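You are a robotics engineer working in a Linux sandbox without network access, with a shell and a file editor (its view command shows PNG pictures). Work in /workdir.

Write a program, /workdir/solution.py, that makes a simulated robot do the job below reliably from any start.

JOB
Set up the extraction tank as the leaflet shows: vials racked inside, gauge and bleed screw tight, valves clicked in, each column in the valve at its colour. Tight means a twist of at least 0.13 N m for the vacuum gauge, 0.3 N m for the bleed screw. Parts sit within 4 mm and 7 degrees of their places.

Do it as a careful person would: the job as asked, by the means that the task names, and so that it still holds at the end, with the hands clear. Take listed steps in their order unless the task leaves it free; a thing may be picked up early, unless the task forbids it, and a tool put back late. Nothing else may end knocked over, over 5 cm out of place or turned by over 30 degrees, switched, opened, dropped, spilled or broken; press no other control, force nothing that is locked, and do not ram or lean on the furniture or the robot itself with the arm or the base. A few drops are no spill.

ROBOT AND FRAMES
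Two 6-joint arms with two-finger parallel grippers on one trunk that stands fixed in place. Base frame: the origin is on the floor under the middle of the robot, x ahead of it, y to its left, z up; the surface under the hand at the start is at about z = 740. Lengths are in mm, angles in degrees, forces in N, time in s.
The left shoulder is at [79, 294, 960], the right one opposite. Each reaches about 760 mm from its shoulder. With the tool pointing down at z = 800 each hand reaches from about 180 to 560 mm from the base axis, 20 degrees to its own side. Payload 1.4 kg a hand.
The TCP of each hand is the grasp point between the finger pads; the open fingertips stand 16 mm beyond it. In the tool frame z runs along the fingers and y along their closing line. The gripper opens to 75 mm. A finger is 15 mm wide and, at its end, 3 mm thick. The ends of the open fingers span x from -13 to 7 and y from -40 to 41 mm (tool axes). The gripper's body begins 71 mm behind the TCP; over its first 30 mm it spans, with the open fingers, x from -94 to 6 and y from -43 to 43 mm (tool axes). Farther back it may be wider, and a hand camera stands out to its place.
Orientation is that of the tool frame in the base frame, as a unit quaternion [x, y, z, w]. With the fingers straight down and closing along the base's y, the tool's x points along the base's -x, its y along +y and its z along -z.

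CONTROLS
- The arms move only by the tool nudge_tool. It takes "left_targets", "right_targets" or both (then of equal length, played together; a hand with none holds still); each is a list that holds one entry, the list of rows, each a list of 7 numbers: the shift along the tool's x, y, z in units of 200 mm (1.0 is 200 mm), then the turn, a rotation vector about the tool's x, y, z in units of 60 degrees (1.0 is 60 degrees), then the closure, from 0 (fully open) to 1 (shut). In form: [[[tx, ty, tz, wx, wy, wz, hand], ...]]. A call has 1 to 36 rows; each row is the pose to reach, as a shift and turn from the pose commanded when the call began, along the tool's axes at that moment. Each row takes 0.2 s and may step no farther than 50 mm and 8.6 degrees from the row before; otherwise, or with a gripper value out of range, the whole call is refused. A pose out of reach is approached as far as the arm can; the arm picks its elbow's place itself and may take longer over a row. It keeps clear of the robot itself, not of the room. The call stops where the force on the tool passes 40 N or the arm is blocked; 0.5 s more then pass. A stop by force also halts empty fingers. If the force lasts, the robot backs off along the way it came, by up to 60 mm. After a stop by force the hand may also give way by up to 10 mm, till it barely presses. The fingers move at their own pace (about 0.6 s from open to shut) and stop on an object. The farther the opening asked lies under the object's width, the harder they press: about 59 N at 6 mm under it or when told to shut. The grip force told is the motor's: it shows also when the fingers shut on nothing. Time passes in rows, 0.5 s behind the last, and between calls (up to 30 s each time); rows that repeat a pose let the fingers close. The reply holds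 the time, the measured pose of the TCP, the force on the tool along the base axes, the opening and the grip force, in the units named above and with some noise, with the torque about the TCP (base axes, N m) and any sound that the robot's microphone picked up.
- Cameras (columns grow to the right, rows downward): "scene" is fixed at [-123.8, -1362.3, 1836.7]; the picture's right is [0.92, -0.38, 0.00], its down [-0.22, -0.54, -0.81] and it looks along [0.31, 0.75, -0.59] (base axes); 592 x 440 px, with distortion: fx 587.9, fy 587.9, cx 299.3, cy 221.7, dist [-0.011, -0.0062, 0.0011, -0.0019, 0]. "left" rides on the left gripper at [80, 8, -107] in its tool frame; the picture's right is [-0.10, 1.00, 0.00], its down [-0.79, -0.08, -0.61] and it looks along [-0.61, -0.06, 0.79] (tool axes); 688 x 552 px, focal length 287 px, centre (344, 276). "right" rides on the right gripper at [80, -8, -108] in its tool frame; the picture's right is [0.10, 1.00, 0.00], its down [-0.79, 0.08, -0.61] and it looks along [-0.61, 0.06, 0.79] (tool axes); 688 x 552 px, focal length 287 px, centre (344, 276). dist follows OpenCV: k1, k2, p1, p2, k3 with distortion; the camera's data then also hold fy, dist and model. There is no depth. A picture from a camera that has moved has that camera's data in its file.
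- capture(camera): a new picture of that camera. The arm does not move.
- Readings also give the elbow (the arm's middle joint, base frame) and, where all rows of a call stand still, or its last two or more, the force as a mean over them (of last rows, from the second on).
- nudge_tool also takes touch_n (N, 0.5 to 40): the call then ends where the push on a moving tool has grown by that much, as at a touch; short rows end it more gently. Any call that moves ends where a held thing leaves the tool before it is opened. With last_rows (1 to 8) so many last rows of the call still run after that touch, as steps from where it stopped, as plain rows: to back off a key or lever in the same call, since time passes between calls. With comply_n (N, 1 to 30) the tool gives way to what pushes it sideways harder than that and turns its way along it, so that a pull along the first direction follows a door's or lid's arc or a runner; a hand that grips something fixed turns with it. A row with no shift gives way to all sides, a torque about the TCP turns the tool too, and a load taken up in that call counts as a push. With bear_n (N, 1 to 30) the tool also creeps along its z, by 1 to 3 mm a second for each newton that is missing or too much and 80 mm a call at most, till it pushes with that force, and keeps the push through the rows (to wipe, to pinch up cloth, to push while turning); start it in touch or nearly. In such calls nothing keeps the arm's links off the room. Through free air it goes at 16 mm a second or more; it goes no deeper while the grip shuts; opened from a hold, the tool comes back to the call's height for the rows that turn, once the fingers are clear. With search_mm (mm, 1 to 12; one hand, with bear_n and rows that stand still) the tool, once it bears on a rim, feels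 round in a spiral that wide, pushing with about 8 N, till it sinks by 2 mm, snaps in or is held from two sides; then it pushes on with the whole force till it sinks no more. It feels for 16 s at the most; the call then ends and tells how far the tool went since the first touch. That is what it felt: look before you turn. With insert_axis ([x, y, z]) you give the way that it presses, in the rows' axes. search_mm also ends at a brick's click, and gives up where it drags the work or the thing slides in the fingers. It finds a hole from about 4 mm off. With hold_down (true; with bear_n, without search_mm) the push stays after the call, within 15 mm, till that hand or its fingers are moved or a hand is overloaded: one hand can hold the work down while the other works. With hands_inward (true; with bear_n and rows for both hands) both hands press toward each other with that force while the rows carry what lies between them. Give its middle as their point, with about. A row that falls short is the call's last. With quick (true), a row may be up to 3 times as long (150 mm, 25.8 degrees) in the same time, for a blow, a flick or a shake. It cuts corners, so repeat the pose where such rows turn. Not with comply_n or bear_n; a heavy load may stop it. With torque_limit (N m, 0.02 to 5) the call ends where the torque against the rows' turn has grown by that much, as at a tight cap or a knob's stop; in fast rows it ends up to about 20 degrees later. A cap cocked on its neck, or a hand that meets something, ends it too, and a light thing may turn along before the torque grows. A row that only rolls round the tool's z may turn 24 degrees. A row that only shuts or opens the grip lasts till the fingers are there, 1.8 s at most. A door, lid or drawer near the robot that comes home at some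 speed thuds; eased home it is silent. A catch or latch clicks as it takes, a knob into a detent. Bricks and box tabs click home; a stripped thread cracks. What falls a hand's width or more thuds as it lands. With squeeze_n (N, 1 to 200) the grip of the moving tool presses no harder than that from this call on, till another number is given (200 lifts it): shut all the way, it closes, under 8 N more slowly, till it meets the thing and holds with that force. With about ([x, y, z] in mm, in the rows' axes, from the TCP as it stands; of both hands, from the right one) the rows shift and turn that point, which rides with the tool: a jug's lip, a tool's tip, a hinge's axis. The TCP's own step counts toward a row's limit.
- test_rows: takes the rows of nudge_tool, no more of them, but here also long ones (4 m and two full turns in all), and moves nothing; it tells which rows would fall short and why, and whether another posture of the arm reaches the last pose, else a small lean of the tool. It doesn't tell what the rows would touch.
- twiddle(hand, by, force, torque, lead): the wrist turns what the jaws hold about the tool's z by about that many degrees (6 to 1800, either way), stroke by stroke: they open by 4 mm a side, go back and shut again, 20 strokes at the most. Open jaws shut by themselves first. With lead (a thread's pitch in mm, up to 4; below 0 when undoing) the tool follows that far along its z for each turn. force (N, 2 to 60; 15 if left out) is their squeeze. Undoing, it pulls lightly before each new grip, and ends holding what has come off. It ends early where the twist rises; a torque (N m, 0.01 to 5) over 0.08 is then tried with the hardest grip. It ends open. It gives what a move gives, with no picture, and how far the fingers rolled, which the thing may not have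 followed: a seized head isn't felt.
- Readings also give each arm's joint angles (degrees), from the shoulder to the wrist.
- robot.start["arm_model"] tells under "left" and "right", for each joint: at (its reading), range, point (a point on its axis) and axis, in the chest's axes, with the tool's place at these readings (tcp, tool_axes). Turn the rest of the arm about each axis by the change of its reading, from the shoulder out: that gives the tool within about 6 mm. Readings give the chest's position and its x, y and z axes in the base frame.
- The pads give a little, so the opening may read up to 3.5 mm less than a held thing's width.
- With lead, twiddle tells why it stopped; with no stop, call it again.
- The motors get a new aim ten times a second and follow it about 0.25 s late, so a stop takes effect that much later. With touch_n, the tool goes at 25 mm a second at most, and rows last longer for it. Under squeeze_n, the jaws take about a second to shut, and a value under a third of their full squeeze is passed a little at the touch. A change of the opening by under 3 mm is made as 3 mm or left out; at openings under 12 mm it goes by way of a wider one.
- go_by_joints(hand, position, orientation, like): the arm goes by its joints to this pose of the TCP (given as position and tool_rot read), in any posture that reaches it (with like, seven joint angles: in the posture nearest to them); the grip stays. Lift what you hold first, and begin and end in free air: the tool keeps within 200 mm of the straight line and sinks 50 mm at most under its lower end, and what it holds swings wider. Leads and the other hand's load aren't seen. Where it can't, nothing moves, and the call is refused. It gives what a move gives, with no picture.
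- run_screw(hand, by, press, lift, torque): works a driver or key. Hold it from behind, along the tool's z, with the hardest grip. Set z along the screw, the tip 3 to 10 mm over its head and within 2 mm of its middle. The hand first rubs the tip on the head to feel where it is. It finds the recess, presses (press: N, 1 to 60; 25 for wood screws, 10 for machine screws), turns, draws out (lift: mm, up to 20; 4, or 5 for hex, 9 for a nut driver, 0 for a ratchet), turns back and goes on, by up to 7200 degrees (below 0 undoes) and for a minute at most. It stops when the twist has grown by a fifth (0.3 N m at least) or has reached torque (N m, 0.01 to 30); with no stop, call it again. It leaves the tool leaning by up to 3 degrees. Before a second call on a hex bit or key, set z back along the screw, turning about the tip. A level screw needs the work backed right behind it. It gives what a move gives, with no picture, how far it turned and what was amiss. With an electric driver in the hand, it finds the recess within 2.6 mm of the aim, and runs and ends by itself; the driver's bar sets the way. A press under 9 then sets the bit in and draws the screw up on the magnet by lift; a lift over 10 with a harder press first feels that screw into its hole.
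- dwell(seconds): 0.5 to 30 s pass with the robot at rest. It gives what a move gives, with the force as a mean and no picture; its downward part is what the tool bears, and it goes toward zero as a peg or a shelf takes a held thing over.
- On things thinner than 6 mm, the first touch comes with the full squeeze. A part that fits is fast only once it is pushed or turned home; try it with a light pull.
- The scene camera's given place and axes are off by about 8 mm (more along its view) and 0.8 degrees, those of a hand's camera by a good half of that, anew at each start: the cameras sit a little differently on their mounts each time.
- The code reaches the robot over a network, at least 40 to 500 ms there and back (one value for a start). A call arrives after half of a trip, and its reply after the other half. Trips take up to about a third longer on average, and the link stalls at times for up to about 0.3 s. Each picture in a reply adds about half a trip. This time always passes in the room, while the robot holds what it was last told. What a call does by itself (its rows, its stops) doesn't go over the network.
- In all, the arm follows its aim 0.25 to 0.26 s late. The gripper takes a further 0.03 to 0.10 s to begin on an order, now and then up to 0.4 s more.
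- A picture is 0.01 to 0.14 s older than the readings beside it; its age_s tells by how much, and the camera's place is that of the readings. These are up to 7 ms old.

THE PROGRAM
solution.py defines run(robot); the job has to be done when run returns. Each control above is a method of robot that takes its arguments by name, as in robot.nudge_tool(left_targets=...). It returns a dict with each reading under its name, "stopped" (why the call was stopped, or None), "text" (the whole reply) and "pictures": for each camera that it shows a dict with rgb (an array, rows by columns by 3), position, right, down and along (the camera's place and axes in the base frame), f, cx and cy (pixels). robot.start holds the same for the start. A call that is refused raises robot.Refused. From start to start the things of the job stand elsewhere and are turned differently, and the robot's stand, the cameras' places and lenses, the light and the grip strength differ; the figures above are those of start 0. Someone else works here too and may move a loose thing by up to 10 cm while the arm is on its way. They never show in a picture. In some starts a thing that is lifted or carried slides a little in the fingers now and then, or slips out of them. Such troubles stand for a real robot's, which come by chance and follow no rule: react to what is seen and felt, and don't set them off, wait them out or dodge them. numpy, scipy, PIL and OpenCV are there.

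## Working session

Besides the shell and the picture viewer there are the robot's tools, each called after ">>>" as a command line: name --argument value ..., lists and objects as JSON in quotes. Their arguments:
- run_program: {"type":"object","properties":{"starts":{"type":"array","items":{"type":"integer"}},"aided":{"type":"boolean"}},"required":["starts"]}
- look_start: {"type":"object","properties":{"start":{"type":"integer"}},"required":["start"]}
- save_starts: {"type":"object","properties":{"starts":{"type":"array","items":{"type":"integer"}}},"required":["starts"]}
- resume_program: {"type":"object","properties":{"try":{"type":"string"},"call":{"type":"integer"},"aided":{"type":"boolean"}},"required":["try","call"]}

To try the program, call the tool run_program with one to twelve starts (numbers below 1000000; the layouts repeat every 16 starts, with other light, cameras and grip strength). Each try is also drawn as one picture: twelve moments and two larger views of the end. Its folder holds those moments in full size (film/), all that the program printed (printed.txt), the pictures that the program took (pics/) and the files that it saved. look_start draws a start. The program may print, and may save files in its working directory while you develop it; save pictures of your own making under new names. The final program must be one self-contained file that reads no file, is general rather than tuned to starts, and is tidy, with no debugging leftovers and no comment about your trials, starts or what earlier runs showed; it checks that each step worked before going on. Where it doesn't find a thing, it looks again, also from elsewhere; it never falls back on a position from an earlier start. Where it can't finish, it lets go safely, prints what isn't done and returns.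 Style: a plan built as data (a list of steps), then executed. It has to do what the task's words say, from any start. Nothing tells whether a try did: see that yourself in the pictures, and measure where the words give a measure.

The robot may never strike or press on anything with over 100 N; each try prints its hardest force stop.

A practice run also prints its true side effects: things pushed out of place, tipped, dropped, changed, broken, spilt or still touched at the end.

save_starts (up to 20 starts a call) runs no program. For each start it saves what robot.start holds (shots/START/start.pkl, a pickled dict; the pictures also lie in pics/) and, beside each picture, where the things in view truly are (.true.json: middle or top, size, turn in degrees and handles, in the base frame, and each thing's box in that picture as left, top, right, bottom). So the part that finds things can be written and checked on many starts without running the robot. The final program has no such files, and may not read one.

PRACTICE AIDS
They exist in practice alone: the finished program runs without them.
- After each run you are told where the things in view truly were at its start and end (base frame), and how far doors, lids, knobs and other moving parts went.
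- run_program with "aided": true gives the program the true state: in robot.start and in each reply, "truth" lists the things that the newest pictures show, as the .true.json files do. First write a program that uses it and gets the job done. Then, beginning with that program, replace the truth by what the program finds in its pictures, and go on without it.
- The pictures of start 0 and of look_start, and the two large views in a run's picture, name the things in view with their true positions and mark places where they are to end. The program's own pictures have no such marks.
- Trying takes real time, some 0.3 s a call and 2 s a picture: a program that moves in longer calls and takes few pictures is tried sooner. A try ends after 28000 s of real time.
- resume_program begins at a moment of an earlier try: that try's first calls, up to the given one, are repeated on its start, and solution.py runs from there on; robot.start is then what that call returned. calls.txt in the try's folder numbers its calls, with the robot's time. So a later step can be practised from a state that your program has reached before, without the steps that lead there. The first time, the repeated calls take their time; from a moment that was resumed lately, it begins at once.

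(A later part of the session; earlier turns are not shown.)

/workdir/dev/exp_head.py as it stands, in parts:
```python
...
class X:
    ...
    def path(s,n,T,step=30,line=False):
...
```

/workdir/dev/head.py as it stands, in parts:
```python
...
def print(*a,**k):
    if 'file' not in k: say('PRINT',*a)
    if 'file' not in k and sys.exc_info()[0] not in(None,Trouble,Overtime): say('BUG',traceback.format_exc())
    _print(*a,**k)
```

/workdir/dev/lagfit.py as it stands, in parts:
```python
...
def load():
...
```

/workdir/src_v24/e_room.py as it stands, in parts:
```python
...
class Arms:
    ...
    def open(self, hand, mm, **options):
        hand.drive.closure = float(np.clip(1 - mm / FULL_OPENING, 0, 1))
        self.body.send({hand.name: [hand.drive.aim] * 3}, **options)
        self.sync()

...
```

View /workdir/v/a.png

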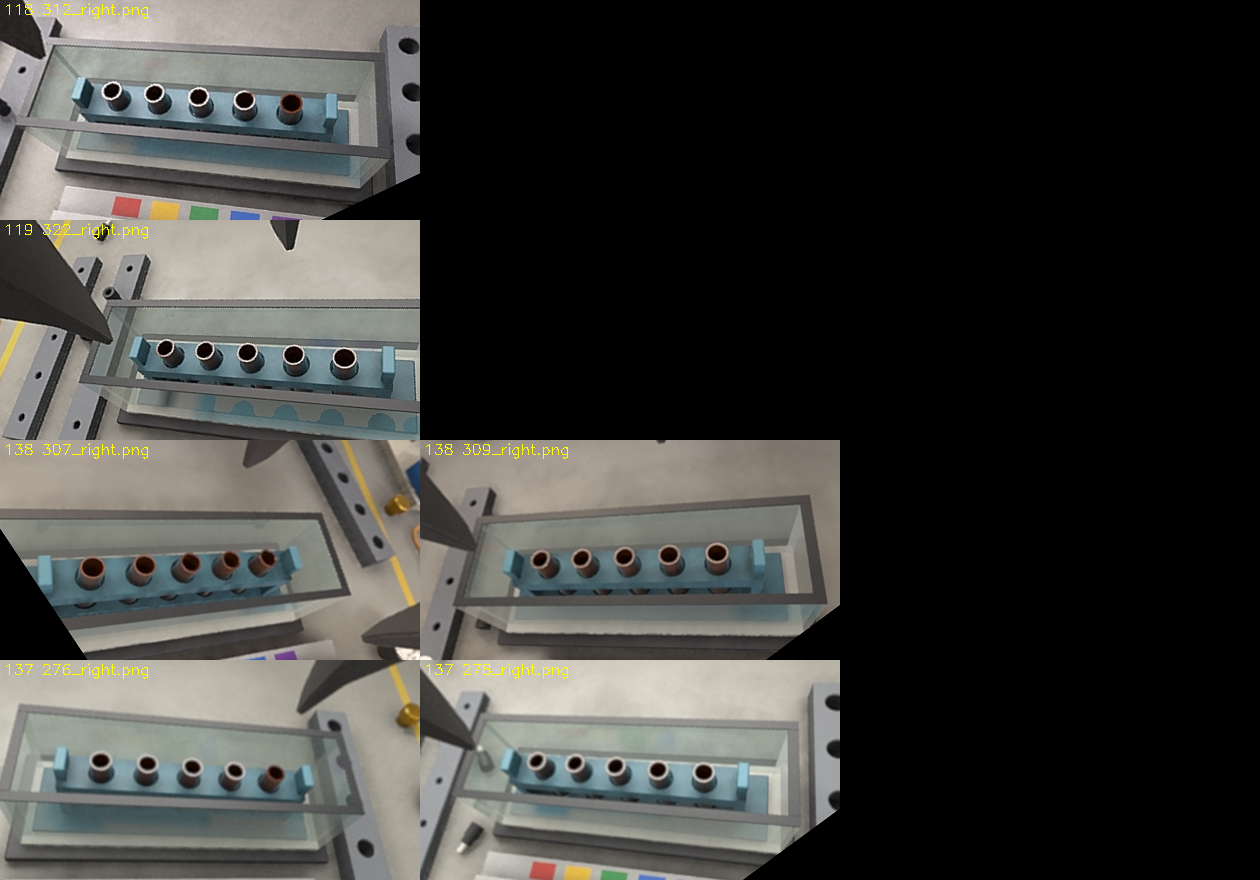

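```bash
cd /workdir; md5sum solution.py
```

```text
2f5ec9db61844a7662b9c9487369ad80  solution.py
```

>>> run_program --starts '[116,133,120,124,132,165,136,140,141,131,135,142]' --aided false

```text
start 116: the program ran to its end; ended at 2226 s after 911 calls; force stops 1, the hardest at 40 N; side effects: none; picture: runs/027_start116/film.png
truly, at the start (base frame, mm): vacuum tank middle [501.0, -217.0, 788.0], turned -92.0 degrees; vial rack middle [269.0, -230.0, 775.0], turned -79.0 degrees; tank lid middle [392.0, -220.0, 758.0], turned -90.0 degrees; collection vial middle [269.0, -412.0, 778.0], turned -90.0 degrees; extraction column middle [444.0, 127.0, 775.0], turned 11.0 degrees; collection vial middle [317.0, -412.0, 778.0], turned -90.0 degrees; extraction column middle [242.0, 107.0, 775.0], turned 107.0 degrees; collection vial middle [365.0, -412.0, 778.0], turned -90.0 degrees; extraction column middle [537.0, 115.0, 775.0], turned 146.0 degrees; collection vial middle [413.0, -412.0, 778.0], turned -90.0 degrees; extraction column middle [373.0, 126.0, 775.0], turned 168.0 degrees; collection vial middle [461.0, -412.0, 778.0], turned -90.0 degrees; extraction column middle [365.0, 42.0, 781.0], turned -90.0 degrees; vacuum gauge middle [422.0, -575.0, 756.0], turned -5.0 degrees; bleed screw middle [520.0, -520.0, 753.0], turned 134.0 degrees; flow valve middle [220.0, -25.0, 747.0], turned 43.0 degrees
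truly, at the end (base frame, mm): vacuum tank middle [415.0, -224.0, 788.0], turned -89.0 degrees; vial rack middle [416.0, -223.0, 791.0], turned -89.0 degrees; tank lid middle [416.0, -224.0, 848.0], turned -89.0 degrees; collection vial middle [417.0, -291.0, 793.0], turned 31.0 degrees; extraction column middle [414.0, -153.0, 903.0], turned -139.0 degrees; collection vial middle [417.0, -256.0, 793.0], turned -76.0 degrees; extraction column middle [415.0, -190.0, 903.0], turned -120.0 degrees; collection vial middle [416.0, -222.0, 793.0], turned -75.0 degrees; extraction column middle [415.0, -224.0, 904.0], turned 71.0 degrees; collection vial middle [416.0, -188.0, 793.0], turned -94.0 degrees; extraction column middle [417.0, -257.0, 903.0], turned 20.0 degrees; collection vial middle [416.0, -155.0, 793.0], turned -89.0 degrees; extraction column middle [417.0, -292.0, 903.0], turned 31.0 degrees; vacuum gauge middle [414.0, -112.0, 873.0], turned 80.0 degrees; bleed screw middle [417.0, -336.0, 870.0], turned 165.0 degrees; flow valve middle [416.0, -224.0, 863.0], turned -173.0 degrees
Trying again, since the gauge has slipped out.
Trying again, since the fingers don't get round the valve.
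Trying again, since the fingers don't get round the valve.
The tank is set up.

start 133: the program ran to its end; ended at 1880 s after 921 calls; force stops 0; side effects: none; picture: runs/027_start133/film.png
truly, at the start (base frame, mm): vacuum tank middle [655.0, -172.0, 788.0], turned -91.0 degrees; vial rack middle [358.0, -193.0, 775.0], turned -87.0 degrees; tank lid middle [487.0, -180.0, 758.0], turned -94.0 degrees; collection vial middle [344.0, -358.0, 778.0], turned -101.0 degrees; extraction column middle [493.0, 150.0, 775.0], turned 148.0 degrees; collection vial middle [391.0, -367.0, 778.0], turned -101.0 degrees; extraction column middle [379.0, 85.0, 781.0], turned -91.0 degrees; collection vial middle [439.0, -377.0, 778.0], turned -101.0 degrees; extraction column middle [553.0, 133.0, 775.0], turned 76.0 degrees; collection vial middle [486.0, -386.0, 778.0], turned -101.0 degrees; extraction column middle [423.0, 164.0, 775.0], turned 9.0 degrees; collection vial middle [533.0, -395.0, 778.0], turned -101.0 degrees; extraction column middle [475.0, 82.0, 781.0], turned -91.0 degrees; vacuum gauge middle [467.0, -568.0, 756.0], turned -80.0 degrees; bleed screw middle [608.0, -506.0, 753.0], turned -117.0 degrees; flow valve middle [324.0, 54.0, 747.0], turned 7.0 degrees
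truly, at the end (base frame, mm): vacuum tank middle [426.0, -191.0, 788.0], turned -90.0 degrees; vial rack middle [426.0, -189.0, 791.0], turned -90.0 degrees; tank lid middle [426.0, -191.0, 848.0], turned -90.0 degrees; extraction column middle [427.0, -122.0, 903.0], turned 103.0 degrees; collection vial middle [426.0, -155.0, 793.0], turned -72.0 degrees; extraction column middle [426.0, -156.0, 903.0], turned 73.0 degrees; collection vial middle [426.0, -189.0, 793.0], turned -71.0 degrees; extraction column middle [427.0, -191.0, 903.0], turned 46.0 degrees; collection vial middle [426.0, -223.0, 793.0], turned -73.0 degrees; extraction column middle [427.0, -224.0, 903.0], turned -111.0 degrees; collection vial middle [426.0, -257.0, 793.0], turned -89.0 degrees; extraction column middle [427.0, -258.0, 903.0], turned -137.0 degrees; vacuum gauge middle [426.0, -79.0, 873.0], turned 45.0 degrees; bleed screw middle [427.0, -303.0, 870.0], turned -102.0 degrees; flow valve middle [426.0, -123.0, 862.0], turned 180.0 degrees; flow valve middle [426.0, -157.0, 862.0], turned -164.0 degrees
Trying again, since the fingers have missed the valve.
The tank is set up.

start 120: the program ran to its end; ended at 3018 s after 890 calls; force stops 0; side effects: spe rack is still touched; picture: runs/027_start120/film.png
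truly, at the start (base frame, mm): vacuum tank middle [543.0, -76.0, 788.0], turned -84.0 degrees; vial rack middle [256.0, -77.0, 775.0], turned -95.0 degrees; tank lid middle [390.0, -93.0, 758.0], turned -89.0 degrees; collection vial middle [269.0, -262.0, 778.0], turned -90.0 degrees; extraction column middle [456.0, 273.0, 775.0], turned -76.0 degrees; collection vial middle [317.0, -262.0, 778.0], turned -90.0 degrees; extraction column middle [280.0, 250.0, 775.0], turned 8.0 degrees; collection vial middle [365.0, -262.0, 778.0], turned -90.0 degrees; extraction column middle [461.0, 192.0, 781.0], turned -90.0 degrees; collection vial middle [413.0, -262.0, 778.0], turned -90.0 degrees; extraction column middle [384.0, 252.0, 775.0], turned -6.0 degrees; collection vial middle [461.0, -262.0, 778.0], turned -90.0 degrees; extraction column middle [365.0, 192.0, 781.0], turned -90.0 degrees; vacuum gauge middle [410.0, -377.0, 756.0], turned -54.0 degrees; bleed screw middle [390.0, -317.0, 753.0], turned 6.0 degrees; flow valve middle [269.0, 120.0, 762.0], turned -90.0 degrees
truly, at the end (base frame, mm): vacuum tank middle [535.0, -71.0, 788.0], turned -96.0 degrees; vial rack middle [180.0, -70.0, 770.0], turned -90.0 degrees; tank lid middle [340.0, -92.0, 758.0], turned -90.0 degrees; collection vial middle [269.0, -262.0, 778.0], turned -90.0 degrees; extraction column middle [456.0, 273.0, 775.0], turned -76.0 degrees; collection vial middle [317.0, -262.0, 778.0], turned -90.0 degrees; extraction column middle [280.0, 250.0, 775.0], turned 8.0 degrees; collection vial middle [365.0, -262.0, 778.0], turned -90.0 degrees; extraction column middle [461.0, 192.0, 781.0], turned -90.0 degrees; collection vial middle [413.0, -262.0, 778.0], turned -90.0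 degrees; extraction column middle [384.0, 252.0, 775.0], turned -6.0 degrees; collection vial middle [461.0, -262.0, 778.0], turned -90.0 degrees; extraction column middle [365.0, 192.0, 781.0], turned -90.0 degrees; vacuum gauge middle [410.0, -377.0, 756.0], turned -54.0 degrees; bleed screw middle [390.0, -317.0, 753.0], turned 6.0 degrees; flow valve middle [269.0, 119.0, 762.0], turned -90.0 degrees
Trying again, since there is no room for the hand at the rack.
Letting go, since the right arm was stopped on its way.
Trouble with the rack in the tank: the rack is nowhere to be seen.
Trouble with the rack in the tank: the rack is nowhere to be seen.
Trouble with the rack in the tank: the rack is nowhere to be seen.
Not done: the rack in the tank; drawing the tank nearer; vial 1 in the rack; vial 2 in the rack; vial 3 in the rack; vial 4 in the rack; vial 5 in the rack; checking the vials; the lid on the tank; the vacuum gauge screwed tight; the bleed screw screwed tight; valve 1 clicked in; valve 2 clicked in; valve 3 clicked in; valve 4 clicked in; valve 5 clicked in; column 1 in its valve; column 2 in its valve; column 3 in its valve; column 4 in its valve; column 5 in its valve; checking the lid and the columns.

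start 124: the program ran to its end; ended at 2051 s after 875 calls; force stops 2, the hardest at 40 N; side effects: none; picture: runs/027_start124/film.png
truly, at the start (base frame, mm): vacuum tank middle [578.0, -113.0, 788.0], turned -101.0 degrees; vial rack middle [309.0, -111.0, 775.0], turned -91.0 degrees; tank lid middle [434.0, -149.0, 758.0], turned -86.0 degrees; collection vial middle [324.0, -333.0, 778.0], turned -90.0 degrees; extraction column middle [488.0, 127.0, 781.0], turned -93.0 degrees; collection vial middle [372.0, -333.0, 778.0], turned -90.0 degrees; extraction column middle [400.0, 210.0, 775.0], turned 13.0 degrees; collection vial middle [420.0, -333.0, 778.0], turned -90.0 degrees; extraction column middle [614.0, 67.0, 775.0], turned -155.0 degrees; collection vial middle [468.0, -333.0, 778.0], turned -90.0 degrees; extraction column middle [392.0, 132.0, 781.0], turned -93.0 degrees; collection vial middle [516.0, -333.0, 778.0], turned -90.0 degrees; extraction column middle [495.0, 222.0, 775.0], turned 36.0 degrees; vacuum gauge middle [372.0, -463.0, 756.0], turned 173.0 degrees; bleed screw middle [472.0, -399.0, 753.0], turned -170.0 degrees; flow valve middle [321.0, 43.0, 747.0], turned 73.0 degrees
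truly, at the end (base frame, mm): vacuum tank middle [411.0, -139.0, 788.0], turned -90.0 degrees; vial rack middle [409.0, -140.0, 791.0], turned -90.0 degrees; tank lid middle [412.0, -138.0, 848.0], turned -90.0 degrees; collection vial middle [410.0, -208.0, 793.0], turned 0.0 degrees; extraction column middle [413.0, -71.0, 903.0], turned -123.0 degrees; collection vial middle [409.0, -174.0, 793.0], turned -75.0 degrees; extraction column middle [412.0, -105.0, 903.0], turned -92.0 degrees; collection vial middle [409.0, -140.0, 793.0], turned -90.0 degrees; extraction column middle [411.0, -138.0, 903.0], turned 148.0 degrees; extraction column middle [412.0, -172.0, 903.0], turned -154.0 degrees; extraction column middle [412.0, -207.0, 904.0], turned -98.0 degrees; vacuum gauge middle [412.0, -26.0, 873.0], turned -50.0 degrees; bleed screw middle [411.0, -250.0, 870.0], turned -152.0 degrees; flow valve middle [412.0, -105.0, 862.0], turned -106.0 degrees; flow valve middle [412.0, -138.0, 862.0], turned -149.0 degrees; flow valve middle [412.0, -71.0, 862.0], turned -89.0 degrees
The tank is set up.

start 132: the program ran to its end; ended at 1780 s after 873 calls; force stops 0; side effects: none; picture: runs/027_start132/film.png
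truly, at the start (base frame, mm): vacuum tank middle [501.0, -217.0, 788.0], turned -92.0 degrees; vial rack middle [269.0, -230.0, 775.0], turned -79.0 degrees; tank lid middle [392.0, -220.0, 758.0], turned -90.0 degrees; collection vial middle [269.0, -412.0, 778.0], turned -90.0 degrees; extraction column middle [444.0, 127.0, 775.0], turned 11.0 degrees; collection vial middle [317.0, -412.0, 778.0], turned -90.0 degrees; extraction column middle [242.0, 107.0, 775.0], turned 107.0 degrees; collection vial middle [365.0, -412.0, 778.0], turned -90.0 degrees; extraction column middle [537.0, 115.0, 775.0], turned 146.0 degrees; collection vial middle [413.0, -412.0, 778.0], turned -90.0 degrees; extraction column middle [373.0, 126.0, 775.0], turned 168.0 degrees; collection vial middle [461.0, -412.0, 778.0], turned -90.0 degrees; extraction column middle [365.0, 42.0, 781.0], turned -90.0 degrees; vacuum gauge middle [422.0, -575.0, 756.0], turned -5.0 degrees; bleed screw middle [520.0, -520.0, 753.0], turned 134.0 degrees; flow valve middle [220.0, -25.0, 747.0], turned 43.0 degrees
truly, at the end (base frame, mm): vacuum tank middle [416.0, -228.0, 788.0], turned -90.0 degrees; vial rack middle [417.0, -227.0, 791.0], turned -90.0 degrees; tank lid middle [417.0, -229.0, 848.0], turned -90.0 degrees; collection vial middle [416.0, -159.0, 793.0], turned -45.0 degrees; extraction column middle [417.0, -160.0, 904.0], turned -140.0 degrees; collection vial middle [417.0, -193.0, 793.0], turned -61.0 degrees; extraction column middle [417.0, -195.0, 903.0], turned -121.0 degrees; collection vial middle [417.0, -227.0, 793.0], turned -60.0 degrees; extraction column middle [418.0, -229.0, 903.0], turned 100.0 degrees; collection vial middle [417.0, -261.0, 793.0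], turned -78.0 degrees; extraction column middle [418.0, -262.0, 903.0], turned 16.0 degrees; collection vial middle [417.0, -295.0, 793.0], turned -151.0 degrees; extraction column middle [418.0, -296.0, 903.0], turned 33.0 degrees; vacuum gauge middle [416.0, -117.0, 873.0], turned 115.0 degrees; bleed screw middle [418.0, -341.0, 870.0], turned 165.0 degrees; flow valve middle [417.0, -229.0, 862.0], turned -165.0 degrees
Trying again, since the fingers don't get round the valve.
Trying again, since there is no room for the hand at the valve.
The tank is set up.

start 165: the program ran to its end; ended at 2076 s after 962 calls; force stops 0; side effects: none; picture: runs/027_start165/film.png
truly, at the start (base frame, mm): vacuum tank middle [655.0, -172.0, 788.0], turned -91.0 degrees; vial rack middle [358.0, -193.0, 775.0], turned -87.0 degrees; tank lid middle [487.0, -180.0, 758.0], turned -94.0 degrees; collection vial middle [344.0, -358.0, 778.0], turned -101.0 degrees; extraction column middle [493.0, 150.0, 775.0], turned 148.0 degrees; collection vial middle [391.0, -367.0, 778.0], turned -101.0 degrees; extraction column middle [379.0, 85.0, 781.0], turned -91.0 degrees; collection vial middle [439.0, -377.0, 778.0], turned -101.0 degrees; extraction column middle [553.0, 133.0, 775.0], turned 76.0 degrees; collection vial middle [486.0, -386.0, 778.0], turned -101.0 degrees; extraction column middle [423.0, 164.0, 775.0], turned 9.0 degrees; collection vial middle [533.0, -395.0, 778.0], turned -101.0 degrees; extraction column middle [475.0, 82.0, 781.0], turned -91.0 degrees; vacuum gauge middle [467.0, -568.0, 756.0], turned -80.0 degrees; bleed screw middle [608.0, -506.0, 753.0], turned -117.0 degrees; flow valve middle [324.0, 54.0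, 747.0], turned 7.0 degrees
truly, at the end (base frame, mm): vacuum tank middle [424.0, -192.0, 788.0], turned -90.0 degrees; vial rack middle [423.0, -191.0, 791.0], turned -90.0 degrees; tank lid middle [425.0, -191.0, 848.0], turned -90.0 degrees; collection vial middle [422.0, -259.0, 793.0], turned -12.0 degrees; extraction column middle [425.0, -123.0, 903.0], turned 88.0 degrees; collection vial middle [422.0, -225.0, 793.0], turned -87.0 degrees; extraction column middle [425.0, -157.0, 903.0], turned 74.0 degrees; collection vial middle [422.0, -191.0, 793.0], turned -72.0 degrees; extraction column middle [424.0, -190.0, 903.0], turned 46.0 degrees; collection vial middle [423.0, -157.0, 793.0], turned -73.0 degrees; extraction column middle [425.0, -224.0, 903.0], turned -111.0 degrees; extraction column middle [425.0, -259.0, 903.0], turned -136.0 degrees; vacuum gauge middle [425.0, -79.0, 873.0], turned 41.0 degrees; bleed screw middle [425.0, -303.0, 870.0], turned -102.0 degrees; flow valve middle [425.0, -123.0, 862.0], turned 165.0 degrees; flow valve middle [425.0, -157.0, 862.0], turned -165.0 degrees
The tank is set up.

start 136: the program ran to its end; ended at 1825 s after 892 calls; force stops 0; side effects: none; picture: runs/027_start136/film.png
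truly, at the start (base frame, mm): vacuum tank middle [543.0, -76.0, 788.0], turned -84.0 degrees; vial rack middle [256.0, -77.0, 775.0], turned -95.0 degrees; tank lid middle [390.0, -93.0, 758.0], turned -89.0 degrees; collection vial middle [269.0, -262.0, 778.0], turned -90.0 degrees; extraction column middle [456.0, 273.0, 775.0], turned -76.0 degrees; collection vial middle [317.0, -262.0, 778.0], turned -90.0 degrees; extraction column middle [280.0, 250.0, 775.0], turned 8.0 degrees; collection vial middle [365.0, -262.0, 778.0], turned -90.0 degrees; extraction column middle [461.0, 192.0, 781.0], turned -90.0 degrees; collection vial middle [413.0, -262.0, 778.0], turned -90.0 degrees; extraction column middle [384.0, 252.0, 775.0], turned -6.0 degrees; collection vial middle [461.0, -262.0, 778.0], turned -90.0 degrees; extraction column middle [365.0, 192.0, 781.0], turned -90.0 degrees; vacuum gauge middle [410.0, -377.0, 756.0], turned -54.0 degrees; bleed screw middle [390.0, -317.0, 753.0], turned 6.0 degrees; flow valve middle [269.0, 120.0, 762.0], turned -90.0 degrees
truly, at the end (base frame, mm): vacuum tank middle [404.0, -85.0, 788.0], turned -90.0 degrees; vial rack middle [402.0, -85.0, 791.0], turned -90.0 degrees; tank lid middle [404.0, -85.0, 848.0], turned -90.0 degrees; extraction column middle [404.0, -19.0, 903.0], turned 89.0 degrees; extraction column middle [404.0, -51.0, 903.0], turned 21.0 degrees; extraction column middle [404.0, -85.0, 903.0], turned -120.0 degrees; extraction column middle [403.0, -119.0, 903.0], turned -63.0 degrees; collection vial middle [402.0, -153.0, 793.0], turned -75.0 degrees; extraction column middle [404.0, -153.0, 903.0], turned -121.0 degrees; vacuum gauge middle [404.0, 27.0, 873.0], turned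 36.0 degrees; bleed screw middle [403.0, -197.0, 870.0], turned 23.0 degrees; flow valve middle [404.0, -18.0, 862.0], turned 172.0 degrees; flow valve middle [404.0, -85.0, 862.0], turned 165.0 degrees; flow valve middle [404.0, -51.0, 862.0], turned -90.0 degrees; flow valve middle [404.0, -119.0, 862.0], turned 121.0 degrees; flow valve middle [403.0, -153.0, 862.0], turned -168.0 degrees
The tank is set up.

start 140: the program ran to its end; ended at 1872 s after 912 calls; force stops 1, the hardest at 40 N; side effects: none; picture: runs/027_start140/film.png
truly, at the start (base frame, mm): vacuum tank middle [578.0, -113.0, 788.0], turned -101.0 degrees; vial rack middle [309.0, -111.0, 775.0], turned -91.0 degrees; tank lid middle [434.0, -148.0, 758.0], turned -86.0 degrees; collection vial middle [324.0, -333.0, 778.0], turned -90.0 degrees; extraction column middle [488.0, 127.0, 781.0], turned -93.0 degrees; collection vial middle [372.0, -333.0, 778.0], turned -90.0 degrees; extraction column middle [400.0, 210.0, 775.0], turned 13.0 degrees; collection vial middle [420.0, -333.0, 778.0], turned -90.0 degrees; extraction column middle [614.0, 68.0, 775.0], turned -155.0 degrees; collection vial middle [468.0, -333.0, 778.0], turned -90.0 degrees; extraction column middle [392.0, 132.0, 781.0], turned -93.0 degrees; collection vial middle [516.0, -333.0, 778.0], turned -90.0 degrees; extraction column middle [495.0, 222.0, 775.0], turned 36.0 degrees; vacuum gauge middle [372.0, -463.0, 756.0], turned 173.0 degrees; bleed screw middle [472.0, -398.0, 753.0], turned -170.0 degrees; flow valve middle [321.0, 43.0, 747.0], turned 73.0 degrees
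truly, at the end (base frame, mm): vacuum tank middle [412.0, -139.0, 788.0], turned -90.0 degrees; vial rack middle [412.0, -137.0, 791.0], turned -90.0 degrees; tank lid middle [412.0, -139.0, 848.0], turned -90.0 degrees; collection vial middle [412.0, -206.0, 793.0], turned 14.0 degrees; extraction column middle [414.0, -72.0, 903.0], turned -127.0 degrees; collection vial middle [412.0, -171.0, 793.0], turned -76.0 degrees; extraction column middle [413.0, -105.0, 903.0], turned -28.0 degrees; collection vial middle [411.0, -137.0, 793.0], turned -75.0 degrees; extraction column middle [414.0, -138.0, 903.0], turned 174.0 degrees; extraction column middle [413.0, -173.0, 903.0], turned -152.0 degrees; extraction column middle [412.0, -206.0, 903.0], turned -91.0 degrees; vacuum gauge middle [413.0, -27.0, 873.0], turned -51.0 degrees; bleed screw middle [412.0, -251.0, 870.0], turned -155.0 degrees; flow valve middle [413.0, -105.0, 862.0], turned -60.0 degrees; flow valve middle [413.0, -139.0, 862.0], turned -152.0 degrees; flow valve middle [413.0, -71.0, 862.0], turned -95.0 degrees
The tank is set up.

start 141: the program ran to its end; ended at 1995 s after 879 calls; force stops 0; side effects: none; picture: runs/027_start141/film.png
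truly, at the start (base frame, mm): vacuum tank middle [482.0, -157.0, 788.0], turned -94.0 degrees; vial rack middle [221.0, -184.0, 775.0], turned -84.0 degrees; tank lid middle [322.0, -158.0, 758.0], turned -90.0 degrees; collection vial middle [256.0, -363.0, 778.0], turned -89.0 degrees; extraction column middle [363.0, 92.0, 781.0], turned -90.0 degrees; collection vial middle [304.0, -362.0, 778.0], turned -89.0 degrees; extraction column middle [196.0, 138.0, 775.0], turned -106.0 degrees; collection vial middle [352.0, -361.0, 778.0], turned -89.0 degrees; extraction column middle [477.0, 99.0, 775.0], turned 122.0 degrees; collection vial middle [400.0, -360.0, 778.0], turned -89.0 degrees; extraction column middle [297.0, 157.0, 775.0], turned -11.0 degrees; collection vial middle [448.0, -359.0, 778.0], turned -89.0 degrees; extraction column middle [426.0, 178.0, 775.0], turned -169.0 degrees; vacuum gauge middle [282.0, -487.0, 756.0], turned 175.0 degrees; bleed screw middle [493.0, -453.0, 753.0], turned -94.0 degrees; flow valve middle [231.0, 51.0, 747.0], turned -173.0 degrees
truly, at the end (base frame, mm): vacuum tank middle [408.0, -170.0, 788.0], turned -90.0 degrees; vial rack middle [409.0, -172.0, 791.0], turned -90.0 degrees; tank lid middle [409.0, -170.0, 848.0], turned -90.0 degrees; collection vial middle [409.0, -240.0, 793.0], turned 15.0 degrees; extraction column middle [408.0, -102.0, 903.0], turned -128.0 degrees; collection vial middle [409.0, -206.0, 793.0], turned -60.0 degrees; extraction column middle [409.0, -137.0, 903.0], turned 30.0 degrees; collection vial middle [409.0, -172.0, 793.0], turned -79.0 degrees; extraction column middle [409.0, -169.0, 903.0], turned 32.0 degrees; collection vial middle [409.0, -138.0, 793.0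], turned -75.0 degrees; extraction column middle [409.0, -204.0, 903.0], turned -134.0 degrees; collection vial middle [409.0, -104.0, 793.0], turned 1.0 degrees; extraction column middle [409.0, -238.0, 903.0], turned 133.0 degrees; vacuum gauge middle [409.0, -58.0, 873.0], turned -67.0 degrees; bleed screw middle [409.0, -282.0, 870.0], turned -79.0 degrees; flow valve middle [409.0, -204.0, 862.0], turned 163.0 degrees
Trying again, since the valve has slipped out.
The tank is set up.

start 131: the program ran to its end; ended at 2499 s after 968 calls; force stops 1, the hardest at 40 N; side effects: none; picture: runs/027_start131/film.png
truly, at the start (base frame, mm): vacuum tank middle [468.0, -21.0, 788.0], turned -96.0 degrees; vial rack middle [195.0, 7.0, 775.0], turned 85.0 degrees; tank lid middle [329.0, -40.0, 758.0], turned -95.0 degrees; collection vial middle [219.0, -212.0, 778.0], turned -90.0 degrees; extraction column middle [367.0, 216.0, 775.0], turned 127.0 degrees; collection vial middle [267.0, -212.0, 778.0], turned -90.0 degrees; extraction column middle [203.0, 214.0, 775.0], turned -82.0 degrees; collection vial middle [315.0, -212.0, 778.0], turned -90.0 degrees; extraction column middle [513.0, 242.0, 775.0], turned -102.0 degrees; collection vial middle [363.0, -212.0, 778.0], turned -90.0 degrees; extraction column middle [263.0, 258.0, 781.0], turned -91.0 degrees; collection vial middle [411.0, -212.0, 778.0], turned -90.0 degrees; extraction column middle [308.0, 322.0, 775.0], turned 23.0 degrees; vacuum gauge middle [330.0, -280.0, 756.0], turned 176.0 degrees; bleed screw middle [499.0, -201.0, 753.0], turned -47.0 degrees; flow valve middle [219.0, 170.0, 762.0], turned -90.0 degrees
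truly, at the end (base frame, mm): vacuum tank middle [404.0, -20.0, 788.0], turned -89.0 degrees; vial rack middle [404.0, -21.0, 791.0], turned 91.0 degrees; tank lid middle [405.0, -20.0, 848.0], turned -89.0 degrees; extraction column middle [404.0, 47.0, 903.0], turned -143.0 degrees; extraction column middle [404.0, 14.0, 903.0], turned -5.0 degrees; extraction column middle [405.0, -20.0, 903.0], turned -134.0 degrees; extraction column middle [406.0, -54.0, 903.0], turned -151.0 degrees; extraction column middle [407.0, -88.0, 903.0], turned -107.0 degrees; vacuum gauge middle [404.0, 92.0, 873.0], turned -45.0 degrees; bleed screw middle [406.0, -132.0, 870.0], turned -29.0 degrees; flow valve middle [404.0, 48.0, 862.0], turned -180.0 degrees; flow valve middle [405.0, -20.0, 862.0], turned -59.0 degrees; flow valve middle [405.0, -54.0, 862.0], turned 166.0 degrees; flow valve middle [405.0, 14.0, 862.0], turned -84.0 degrees; flow valve middle [406.0, -88.0, 862.0], turned 151.0 degrees; filter funnel middle [246.0, 378.0, 772.0], turned -90.0 degrees
Trying again, since the lid has slipped out.
Trying again, since the lid has slipped out.
Trying again, since the fingers don't get round the valve.
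Trying again, since the valve has slipped out.
The tank is set up.

start 135: the program ran to its end; ended at 1880 s after 862 calls; force stops 1, the hardest at 40 N; side effects: none; picture: runs/027_start135/film.png
truly, at the start (base frame, mm): vacuum tank middle [622.0, -61.0, 788.0], turned -91.0 degrees; vial rack middle [375.0, -115.0, 775.0], turned -88.0 degrees; tank lid middle [489.0, -85.0, 758.0], turned -100.0 degrees; collection vial middle [450.0, -263.0, 778.0], turned -92.0 degrees; extraction column middle [513.0, 192.0, 781.0], turned -90.0 degrees; collection vial middle [498.0, -264.0, 778.0], turned -92.0 degrees; extraction column middle [337.0, 252.0, 775.0], turned -48.0 degrees; collection vial middle [546.0, -265.0, 778.0], turned -92.0 degrees; extraction column middle [616.0, 289.0, 775.0], turned 72.0 degrees; collection vial middle [594.0, -267.0, 778.0], turned -92.0 degrees; extraction column middle [411.0, 275.0, 775.0], turned -56.0 degrees; collection vial middle [642.0, -268.0, 778.0], turned -92.0 degrees; extraction column middle [573.0, 256.0, 775.0], turned 139.0 degrees; vacuum gauge middle [466.0, -420.0, 756.0], turned -117.0 degrees; bleed screw middle [610.0, -325.0, 753.0], turned -122.0 degrees; flow valve middle [317.0, 160.0, 747.0], turned 16.0 degrees
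truly, at the end (base frame, mm): vacuum tank middle [422.0, -61.0, 788.0], turned -90.0 degrees; vial rack middle [422.0, -60.0, 791.0], turned -91.0 degrees; tank lid middle [423.0, -62.0, 848.0], turned -90.0 degrees; extraction column middle [423.0, 6.0, 903.0], turned 90.0 degrees; extraction column middle [423.0, -28.0, 903.0], turned 42.0 degrees; extraction column middle [423.0, -62.0, 903.0], turned 27.0 degrees; extraction column middle [423.0, -95.0, 904.0], turned -176.0 degrees; collection vial middle [422.0, -127.0, 793.0], turned -91.0 degrees; extraction column middle [423.0, -129.0, 904.0], turned 79.0 degrees; vacuum gauge middle [424.0, 50.0, 873.0], turned 18.0 degrees; bleed screw middle [423.0, -174.0, 870.0], turned -108.0 degrees; flow valve middle [423.0, -28.0, 862.0], turned 150.0 degrees; flow valve middle [423.0, -62.0, 862.0], turned -149.0 degrees; flow valve middle [423.0, -95.0, 863.0], turned -166.0 degrees; flow valve middle [423.0, 6.0, 862.0], turned 176.0 degrees; flow valve middle [423.0, -129.0, 863.0], turned -166.0 degrees
The tank is set up.

start 142: the program ran to its end; ended at 2026 s after 967 calls; force stops 0; side effects: none; picture: runs/027_start142/film.png
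truly, at the start (base frame, mm): vacuum tank middle [650.0, -167.0, 788.0], turned -95.0 degrees; vial rack middle [396.0, -181.0, 775.0], turned -95.0 degrees; tank lid middle [492.0, -170.0, 758.0], turned -90.0 degrees; collection vial middle [343.0, -364.0, 778.0], turned -91.0 degrees; extraction column middle [525.0, 116.0, 775.0], turned -67.0 degrees; collection vial middle [391.0, -365.0, 778.0], turned -91.0 degrees; extraction column middle [369.0, 171.0, 775.0], turned 118.0 degrees; collection vial middle [439.0, -366.0, 778.0], turned -91.0 degrees; extraction column middle [597.0, 144.0, 775.0], turned -114.0 degrees; collection vial middle [487.0, -368.0, 778.0], turned -91.0 degrees; extraction column middle [473.0, 162.0, 775.0], turned 57.0 degrees; collection vial middle [535.0, -369.0, 778.0], turned -91.0 degrees; extraction column middle [465.0, 92.0, 781.0], turned -90.0 degrees; vacuum gauge middle [416.0, -476.0, 756.0], turned 10.0 degrees; bleed screw middle [502.0, -452.0, 753.0], turned -169.0 degrees; flow valve middle [345.0, 39.0, 747.0], turned 85.0 degrees
truly, at the end (base frame, mm): vacuum tank middle [423.0, -176.0, 788.0], turned -90.0 degrees; vial rack middle [425.0, -178.0, 791.0], turned -90.0 degrees; tank lid middle [424.0, -177.0, 848.0], turned -90.0 degrees; extraction column middle [423.0, -109.0, 903.0], turned -113.0 degrees; collection vial middle [425.0, -144.0, 793.0], turned -1.0 degrees; extraction column middle [424.0, -142.0, 903.0], turned 28.0 degrees; collection vial middle [425.0, -178.0, 793.0], turned -61.0 degrees; extraction column middle [425.0, -177.0, 903.0], turned -163.0 degrees; collection vial middle [425.0, -212.0, 793.0], turned -62.0 degrees; extraction column middle [425.0, -210.0, 903.0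], turned -45.0 degrees; collection vial middle [424.0, -246.0, 793.0], turned -77.0 degrees; extraction column middle [424.0, -244.0, 903.0], turned -135.0 degrees; vacuum gauge middle [424.0, -65.0, 873.0], turned 130.0 degrees; bleed screw middle [424.0, -289.0, 870.0], turned -153.0 degrees; flow valve middle [424.0, -143.0, 862.0], turned 165.0 degrees; flow valve middle [424.0, -211.0, 862.0], turned 165.0 degrees
Trying again, since the rack has slipped out.
Trying again, since the lid has slipped out.
The tank is set up.
```

```bash
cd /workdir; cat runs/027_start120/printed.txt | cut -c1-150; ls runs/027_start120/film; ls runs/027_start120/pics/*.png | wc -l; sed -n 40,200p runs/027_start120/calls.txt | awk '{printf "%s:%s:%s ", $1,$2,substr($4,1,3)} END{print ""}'
```

```text
Trying again, since there is no room for the hand at the rack.
Letting go, since the right arm was stopped on its way.
Trouble with the rack in the tank: the rack is nowhere to be seen.
Trouble with the rack in the tank: the rack is nowhere to be seen.
Trouble with the rack in the tank: the rack is nowhere to be seen.
Not done: the rack in the tank; drawing the tank nearer; vial 1 in the rack; vial 2 in the rack; vial 3 in the rack; vial 4 in the rack; vial 5 in the
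00_0s.png
01_87s.png
02_156s.png
03_229s.png
04_373s.png
05_644s.png
06_1033s.png
07_1367s.png
08_1690s.png
09_1984s.png
10_2453s.png
11_3018s.png
373
40:117.5:cap 41:119.5:nud 42:121.0:nud 43:122.4:nud 44:123.6:nud 45:125.7:nud 46:127.5:nud 47:127.8:cap 48:138.0:nud 49:138.3:cap 50:140.2:nud 51:141.8:nud 52:143.4:nud 53:145.2:nud 54:145.5:cap 55:152.8:nud 56:155.8:nud 57:156.1:cap 58:163.9:nud 59:164.2:cap 60:171.4:nud 61:173.2:nud 62:174.8:nud 63:176.4:nud 64:178.0:nud 65:179.6:nud 66:180.9:nud 67:182.3:nud 68:183.7:nud 69:185.1:nud 70:185.5:cap 71:187.2:nud 72:188.8:nud 73:190.5:nud 74:190.8:cap 75:200.5:nud 76:201.9:nud 77:207.8:nud 78:208.1:cap 79:212.9:nud 80:213.2:cap 81:215.1:nud 82:216.7:nud 83:218.1:nud 84:219.7:nud 85:221.4:nud 86:223.0:nud 87:228.6:nud 88:230.0:nud 89:231.7:nud 90:233.7:nud 91:235.7:nud 92:237.7:nud 93:238.1:cap 94:239.1:cap 95:245.3:nud 96:249.7:nud 97:250.0:cap 98:251.8:nud 99:253.7:nud 100:255.3:nud 101:257.1:nud 102:257.4:cap 103:265.2:nud 104:272.5:nud 105:272.8:cap 106:276.2:nud 107:276.6:cap 108:280.0:nud 109:280.3:cap 110:288.8:nud 111:289.1:cap 112:292.5:nud 113:292.8:cap 114:296.2:nud 115:296.5:cap 116:298.9:nud 117:300.5:nud 118:300.8:cap 119:307.4:nud 120:309.2:nud 121:311.5:nud 122:313.7:nud 123:314.8:nud 124:316.4:nud 125:318.2:nud 126:323.5:nud 127:328.4:nud 128:328.7:cap 129:332.5:nud 130:332.8:cap 131:336.8:nud 132:337.1:cap 133:349.0:nud 134:349.3:cap 135:352.7:nud 136:353.0:cap 137:359.6:nud 138:359.9:cap 139:366.5:nud 140:373.4:nud 141:375.5:nud 142:375.8:cap 143:379.6:nud 144:380.0:cap 145:383.4:nud 146:383.7:cap 147:395.2:nud 148:397.6:nud 149:397.9:cap 150:400.7:nud 151:401.0:cap 152:404.1:nud 153:404.4:cap 154:409.6:nud 155:409.9:cap 156:412.8:nud 157:413.1:cap 158:422.2:nud 159:426.8:nud 160:427.1:cap 161:429.9:nud 162:430.2:cap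 163:433.3:nud 164:433.6:cap 165:439.0:nud 166:439.3:cap 167:442.3:nud 168:442.6:cap 169:457.8:nud 170:461.2:nud 171:461.6:cap 172:465.5:nud 173:465.8:cap 174:469.1:nud 175:469.4:cap 176:475.5:nud 177:475.9:cap 178:479.4:nud 179:479.7:cap 180:485.1:nud 181:485.4:cap 182:488.4:nud 183:488.7:cap 184:505.5:nud 185:505.8:cap 186:509.6:nud 187:509.9:cap 188:516.5:nud 189:516.8:cap 190:523.4:nud 191:530.8:nud 192:532.2:nud 193:532.5:cap 194:536.2:nud 195:536.6:cap 196:540.0:nud 197:540.3:cap 198:568.9:nud 199:573.6:nud 200:573.9:cap 
```

View /workdir/runs/027_start120/film.png

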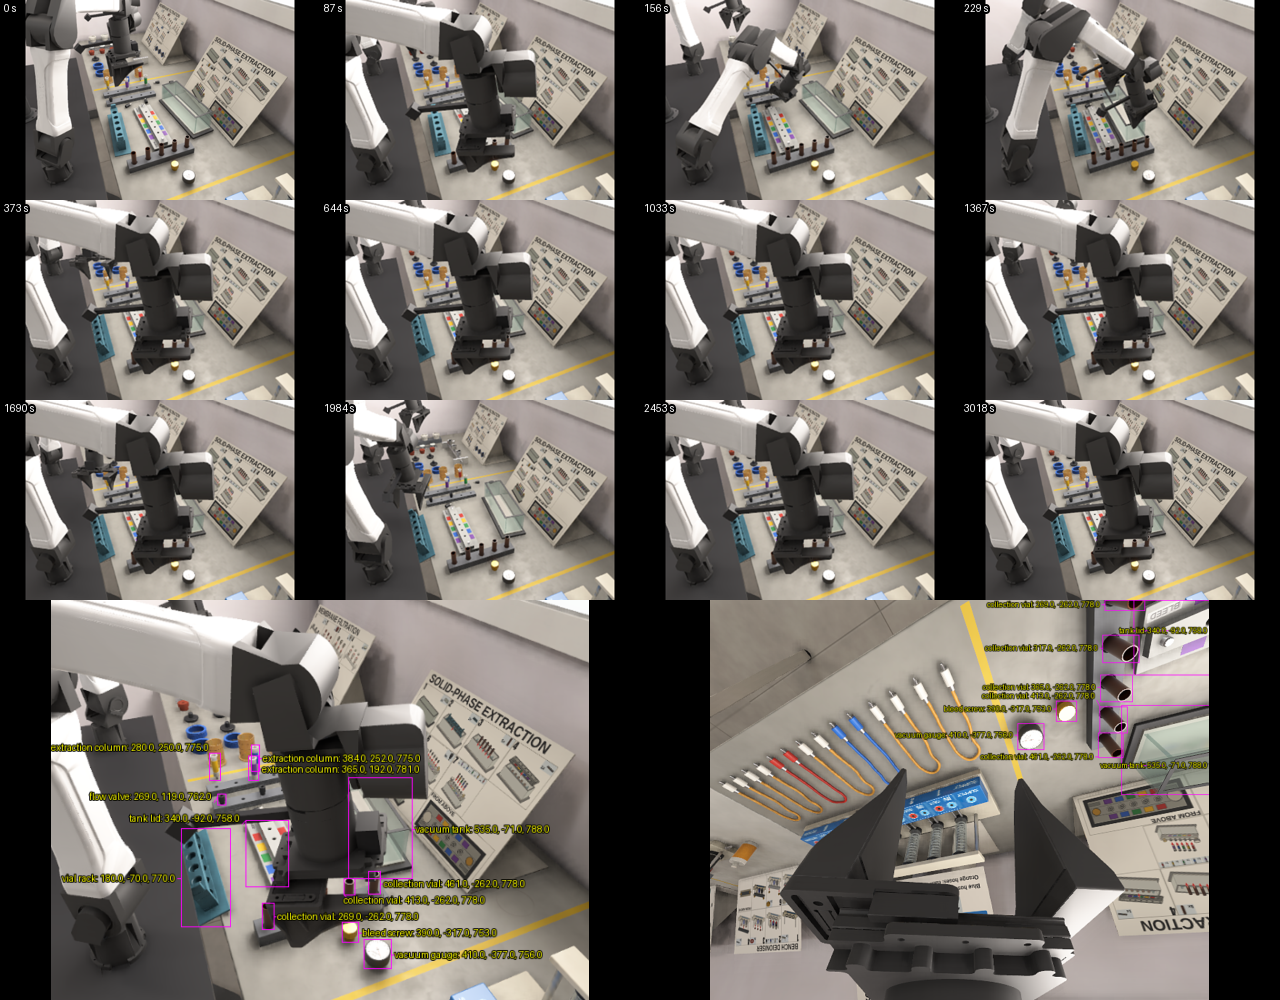

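```bash
cd /workdir; export OPENBLAS_NUM_THREADS=1; python - <<'E'
import glob,json,os,cv2,numpy as np
d='runs/027_start120/pics/'
t=[]
for n in (93,97,102,105,111,115,118,128,130,132,134,136):
    f=glob.glob(d+'%03d_*.png'%n)[0]; c=json.load(open(f[:-4]+'.json'))
    print(n,os.path.basename(f),np.round(c['position']),np.round(c['along'],2))
    im=cv2.resize(cv2.imread(f)[::-1,::-1],(344,276)).copy(); cv2.putText(im,os.path.basename(f),(3,14),0,.5,(0,255,255),1); t.append(im)
cv2.imwrite('v/a.png',np.vstack([np.hstack(t[i:i+4]) for i in range(0,12,4)]))
E
cat src/e_room.py
```

```text
93 093_right.png [364.  99. 958.] [ 0.06  0.1  -0.99]

# ---------------------------------------------------------------- keeping clear

AMPLE = 20.0                                      # more clearance than this is of no interest
WRIST_MOTOR = [0, 25, 50, 72]                     # how far the middle of it stands out along the fifth axis
LIFT = np.radians([0, -6, 0, 3, 0, 0])            # a change of posture that raises the hand
ROAM = np.radians([9, 6, 12, 14, 12, 18])         # how far a detour strays at each bend


class Room:
    """What one hand, and what it carries, has to keep clear of."""

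    def __init__(self, belief, hand, without=(), alone=False):
        self.hand, self.area, self.edge, self.snags = hand, belief.area, belief.edge, belief.snags
        self.tippy = [(thing.shape, inverse(thing.local)) for thing in belief.known() if thing.is_tippy() and thing not in without]
        self.floor = min([BENCH] + [apply(thing.pose(), thing.shape.extremes)[:, 2].min() for thing in without])
        solids = [(thing.shape, thing.pose()) for thing in belief.known() if thing not in without and thing.root() is not hand]
        solids.append((TRUNK, np.eye(4)))
        self.solids = [(shape, inverse(T)) for shape, T in solids]
        self.boxes = np.array([np.sort(apply(T, shape.extremes), 0)[[0, -1]] for shape, T in solids])
        other = belief.other(hand)
        T, joints, axes = other.state()
        links = [spaced(a, b, 40) for a, b in zip(joints[1:4], joints[2:5])] + [joints[4] + 20 * other.side * axes[4]]
        self.balls = np.vstack(links + [apply(T, [[-44, 0, -150], [-50, -25, -80], [-50, 25, -80], [0, 0, -25], [50, 0, -115]])])
        if alone:
            self.balls = self.balls[:0]

    def distance(self, points, margins=0.0):
        """The least distance of some points from the surroundings, less their margins."""
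        margins, points = np.broadcast_to(margins, len(points)), np.ascontiguousarray(points.T)
        low, high, height = points.min(1), points.max(1), points[2] - self.floor
        least = min(AMPLE, (height - margins).min() + 2)
        if self.area is None:
            least = min(least, height.min() - 120)
        else:
            # Whatever stands around the job's own parts is taken to rise steeply.
            (_, right), (back, left) = self.area
            beyond = np.maximum(points[0] - back, np.maximum(points[1] - left, right - points[1])) - 20
            least = min(least, (np.maximum((height - 2.4 * beyond) / 2.6, height - 240) - margins)[beyond > 0].min(initial=AMPLE))
        apart = np.linalg.norm(np.maximum(np.maximum(self.boxes[:, 0] - high, low - self.boxes[:, 1]), 0), axis=1) - margins.max()
        for k in np.argsort(apart):
            if apart[k] > max(least, 0):
                break
            shape, into = self.solids[k]
            local = into[:3, :3] @ points + into[:3, 3:]
            near = (np.abs(local - shape.centre[:, None]) < (shape.half + max(least, 0) + margins.max())[:, None]).all(0)
            if near.any():
                least = min(least, (shape.distance(local[:, near].T) - margins[near]).min())
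        for ball in self.balls[np.linalg.norm(self.balls - np.clip(self.balls, low, high), axis=1) < 65 + AMPLE]:
            least = min(least, np.linalg.norm(points - ball[:, None], axis=0).min() - 65)
        return least

    def clearance(self, T, opening):
        """Of the hand at a frame; the farther from the fingertips, the more room is asked for."""
        cloud = gripper(round(opening), self.hand.side).cloud
        return self.distance(apply(T, cloud), 0.045 * (np.linalg.norm(cloud, axis=1) + 10))

    def hazard(self, T, opening):
        """What it costs that the hand at a frame is near to things that tip over, or low beyond the sides of the job's area."""
        cloud, (right, left) = apply(T, gripper(round(opening), self.hand.side).cloud), self.area[:, 1]
        nearest = min([AMPLE] + [shape.distance(apply(into, cloud[cloud[:, 2] < BENCH + 90])).min(initial=AMPLE) for shape, into in self.tippy])
        beyond = np.maximum(cloud[:, 1] - left, right - cloud[:, 1])[cloud[:, 2] < BENCH + 75]
        return 0.3 * (AMPLE - nearest) + 0.25 * (beyond - 6).max(initial=0)

    def arm_room(self, q, opening):
        """Of the forearm and the wrist at a posture, and of the hand from the robot's body."""
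        T, joints, axes = self.hand.forward(q)
        wrist = apply(T, self.hand.chain.wrist)
        motor = wrist + np.outer(WRIST_MOTOR, self.hand.side * axes[4])
        links = np.vstack([spaced(joints[2], joints[3], 30), spaced(joints[3], wrist, 20), motor])
        return min(self.distance(links, 46.0), self.hand.trunk_room(q, opening) - 11)

    def passage(self, q, opening):
        """Of the hand, its forearm and its load at a posture."""
        T = self.hand.forward(q)[0]
        least = min(self.clearance(T, opening), self.arm_room(q, opening))
        held = self.hand.held
        return least if held is None else min(least, self.distance(apply(T @ held.local, held.shape.cloud)))

    def course(self, postures, mm=14.0):
        """Postures a short way apart along straight joint moves."""
        out = []
        for a, b in zip(postures, postures[1:]):
            way, degrees = gap(self.hand.chain.forward(a)[0], self.hand.chain.forward(b)[0])
            count = int(max(way, 2.2 * degrees, 3 * np.degrees(np.abs(b - a).max())) / mm) + 1
            out += [a + (b - a) * (k + 1) / count for k in range(count)]
        return out

    def route(self, start, goal, opening, least_lift=0):
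        """Postures to pass on a clear way between two others: with the arm raised as far as is needed, or else by a detour."""
        hand, random = self.hand, np.random.default_rng(least_lift)
        ends = [(hand.chain.forward(q)[0][:3, 3], self.passage(q, opening)) for q in (start, goal)]
        front = min(self.edge + 70, *(p[0] for p, _ in ends)) - 12 if hand.held and not hand.held.big else -np.inf

        def will_do(q, wanted):
            """A small part is kept over the bench, unless room is scarce."""
            place = hand.chain.forward(q)[0][:3, 3]
            return ((place[0] > front or wanted < 11)
                    and self.passage(q, opening) > min(wanted, *(least - 1.5 + wanted / 100 * norm(place - p) for p, least in ends)))

        def is_clear(postures, wanted):
            course = self.course(postures)
            return (all(hand.leeway(q) > 0 for q in postures if q is not start and q is not goal)
                    and all(will_do(course[k], wanted) for k in random.permutation(len(course))))

        for lifts in sorted(product(range(least_lift, 5), repeat=2), key=sum):
            vias = [q + lift * LIFT for q, lift in zip((start, goal), lifts) if lift]
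            if is_clear([start, *vias, goal], 15):
                return [*vias, goal]
        trees = [[start]], [[goal]]
        for k in range(1500):
            wanted, tree, facing = max(15 - k / 50, 4), trees[k % 2], trees[1 - k % 2]
            branch = tree[random.integers(len(tree)) if k % 4 < 2 else 0]
            q = branch[-1] + random.uniform(0.1, 1.2) * (random.uniform(0, 4) * LIFT + random.normal(size=6) * ROAM)
            if is_clear([branch[-1], q], wanted):
                tree.append(branch + [q])
                nearest = min(facing, key=lambda other: norm(other[-1] - q) + 0.2 * len(other))
                if is_clear([q, nearest[-1]], wanted):
                    return (tree[-1] + nearest[::-1])[::1 - 2 * (k % 2)][1:]
        raise Trouble("there is no clear way for the %s hand" % hand.name)


# ---------------------------------------------------------------- moving the hands

WEIGHTS = {"rack": 1.4, "lid": 2.8, "gauge": 0.55, "screw": 0.8}      # newtons; the other parts weigh next to nothing


class Arms:
    """Moves the hands by what is believed of them."""

    def __init__(self, body, belief):
        self.body, self.belief = body, belief

    def sync(self):
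        self.belief.advance(self.body.readings())

    def follow(self, hand, path, wrenches=None, **options):
        hand.drive.load = WEIGHTS.get(hand.held and hand.held.kind, 0.0)
        done = self.body.follow({hand.name: path}, wrenches and {hand.name: wrenches}, **options)
        self.sync()
        return done

    def open(self, hand, mm, **options):
        hand.drive.closure = float(np.clip(1 - mm / FULL_OPENING, 0, 1))
        self.body.send({hand.name: [hand.drive.aim] * 3}, **options)
        self.sync()

    def check_hold(self, hand):
        if hand.held is not None and not hand.holds():
            raise Trouble("the %s has slipped out" % hand.held.name)

    def travel(self, hand, goal, opening=None):
        """Goes to a posture by a clear way; by a higher one if it is stopped."""
        if opening is not None:
            hand.drive.closure = 1 - opening / FULL_OPENING
        self.sync()
        for least_lift in range(3):
            room = Room(self.belief, hand)
            course = np.array([hand.q] + room.course([hand.q] + room.route(hand.q, goal, max(hand.opening, opening or 0), least_lift)))
            count = int(0.55 * len(course)) + 2
            along = (1 - np.cos(np.linspace(0, np.pi, count + 1)[1:])) / 2 * (len(course) - 1)
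            done = self.follow(hand, list(np.array([np.interp(along, np.arange(len(course)), joint) for joint in course.T]).T))
            self.check_hold(hand)
            if done:
                return
        raise Trouble("the %s arm was stopped on its way" % hand.name)

    def rise(self, hand, mm):
        """Lifts a hand straight up, as far as it gets."""
        start = hand.pose()
        path = [hand.solve(shifted(start, z * UP)) for z in np.linspace(0, mm, int(abs(mm) / 9) + 2)[1:]]
        path = [q for q in path if q is not None]
        if path:
            self.follow(hand, path)

    def relax(self, hand):
        self.follow(hand, [hand.q] * 2, slop=0)

    def rest_posture(self, hand):
        return hand.solve(tool([270, 440 * hand.side, 1000], 30 * hand.side, 10))

    def park(self, hand):
        self.sync()
        if np.abs(hand.q - self.rest_posture(hand)).max() > 0.15:
            self.travel(hand, self.rest_posture(hand))

    def straight(self, hand, goal, mm=12.0, start=None):
        """Postures along a straight line to a frame."""
        start = hand.pose() if start is None else start
        way, degrees = gap(start, goal)
        count = int(max(way, 2.5 * degrees) / mm) + 1
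        path = [hand.solve(blend(start, goal, (k + 1) / count)) for k in range(count)]
        if path[-1] is None:
            raise Trouble("the %s hand can't reach that far" % hand.name)
        return [q for q in path if q is not None]Traceback (most recent call last):
  File "<stdin>", line 5, in <module>
IndexError: list index out of range
```

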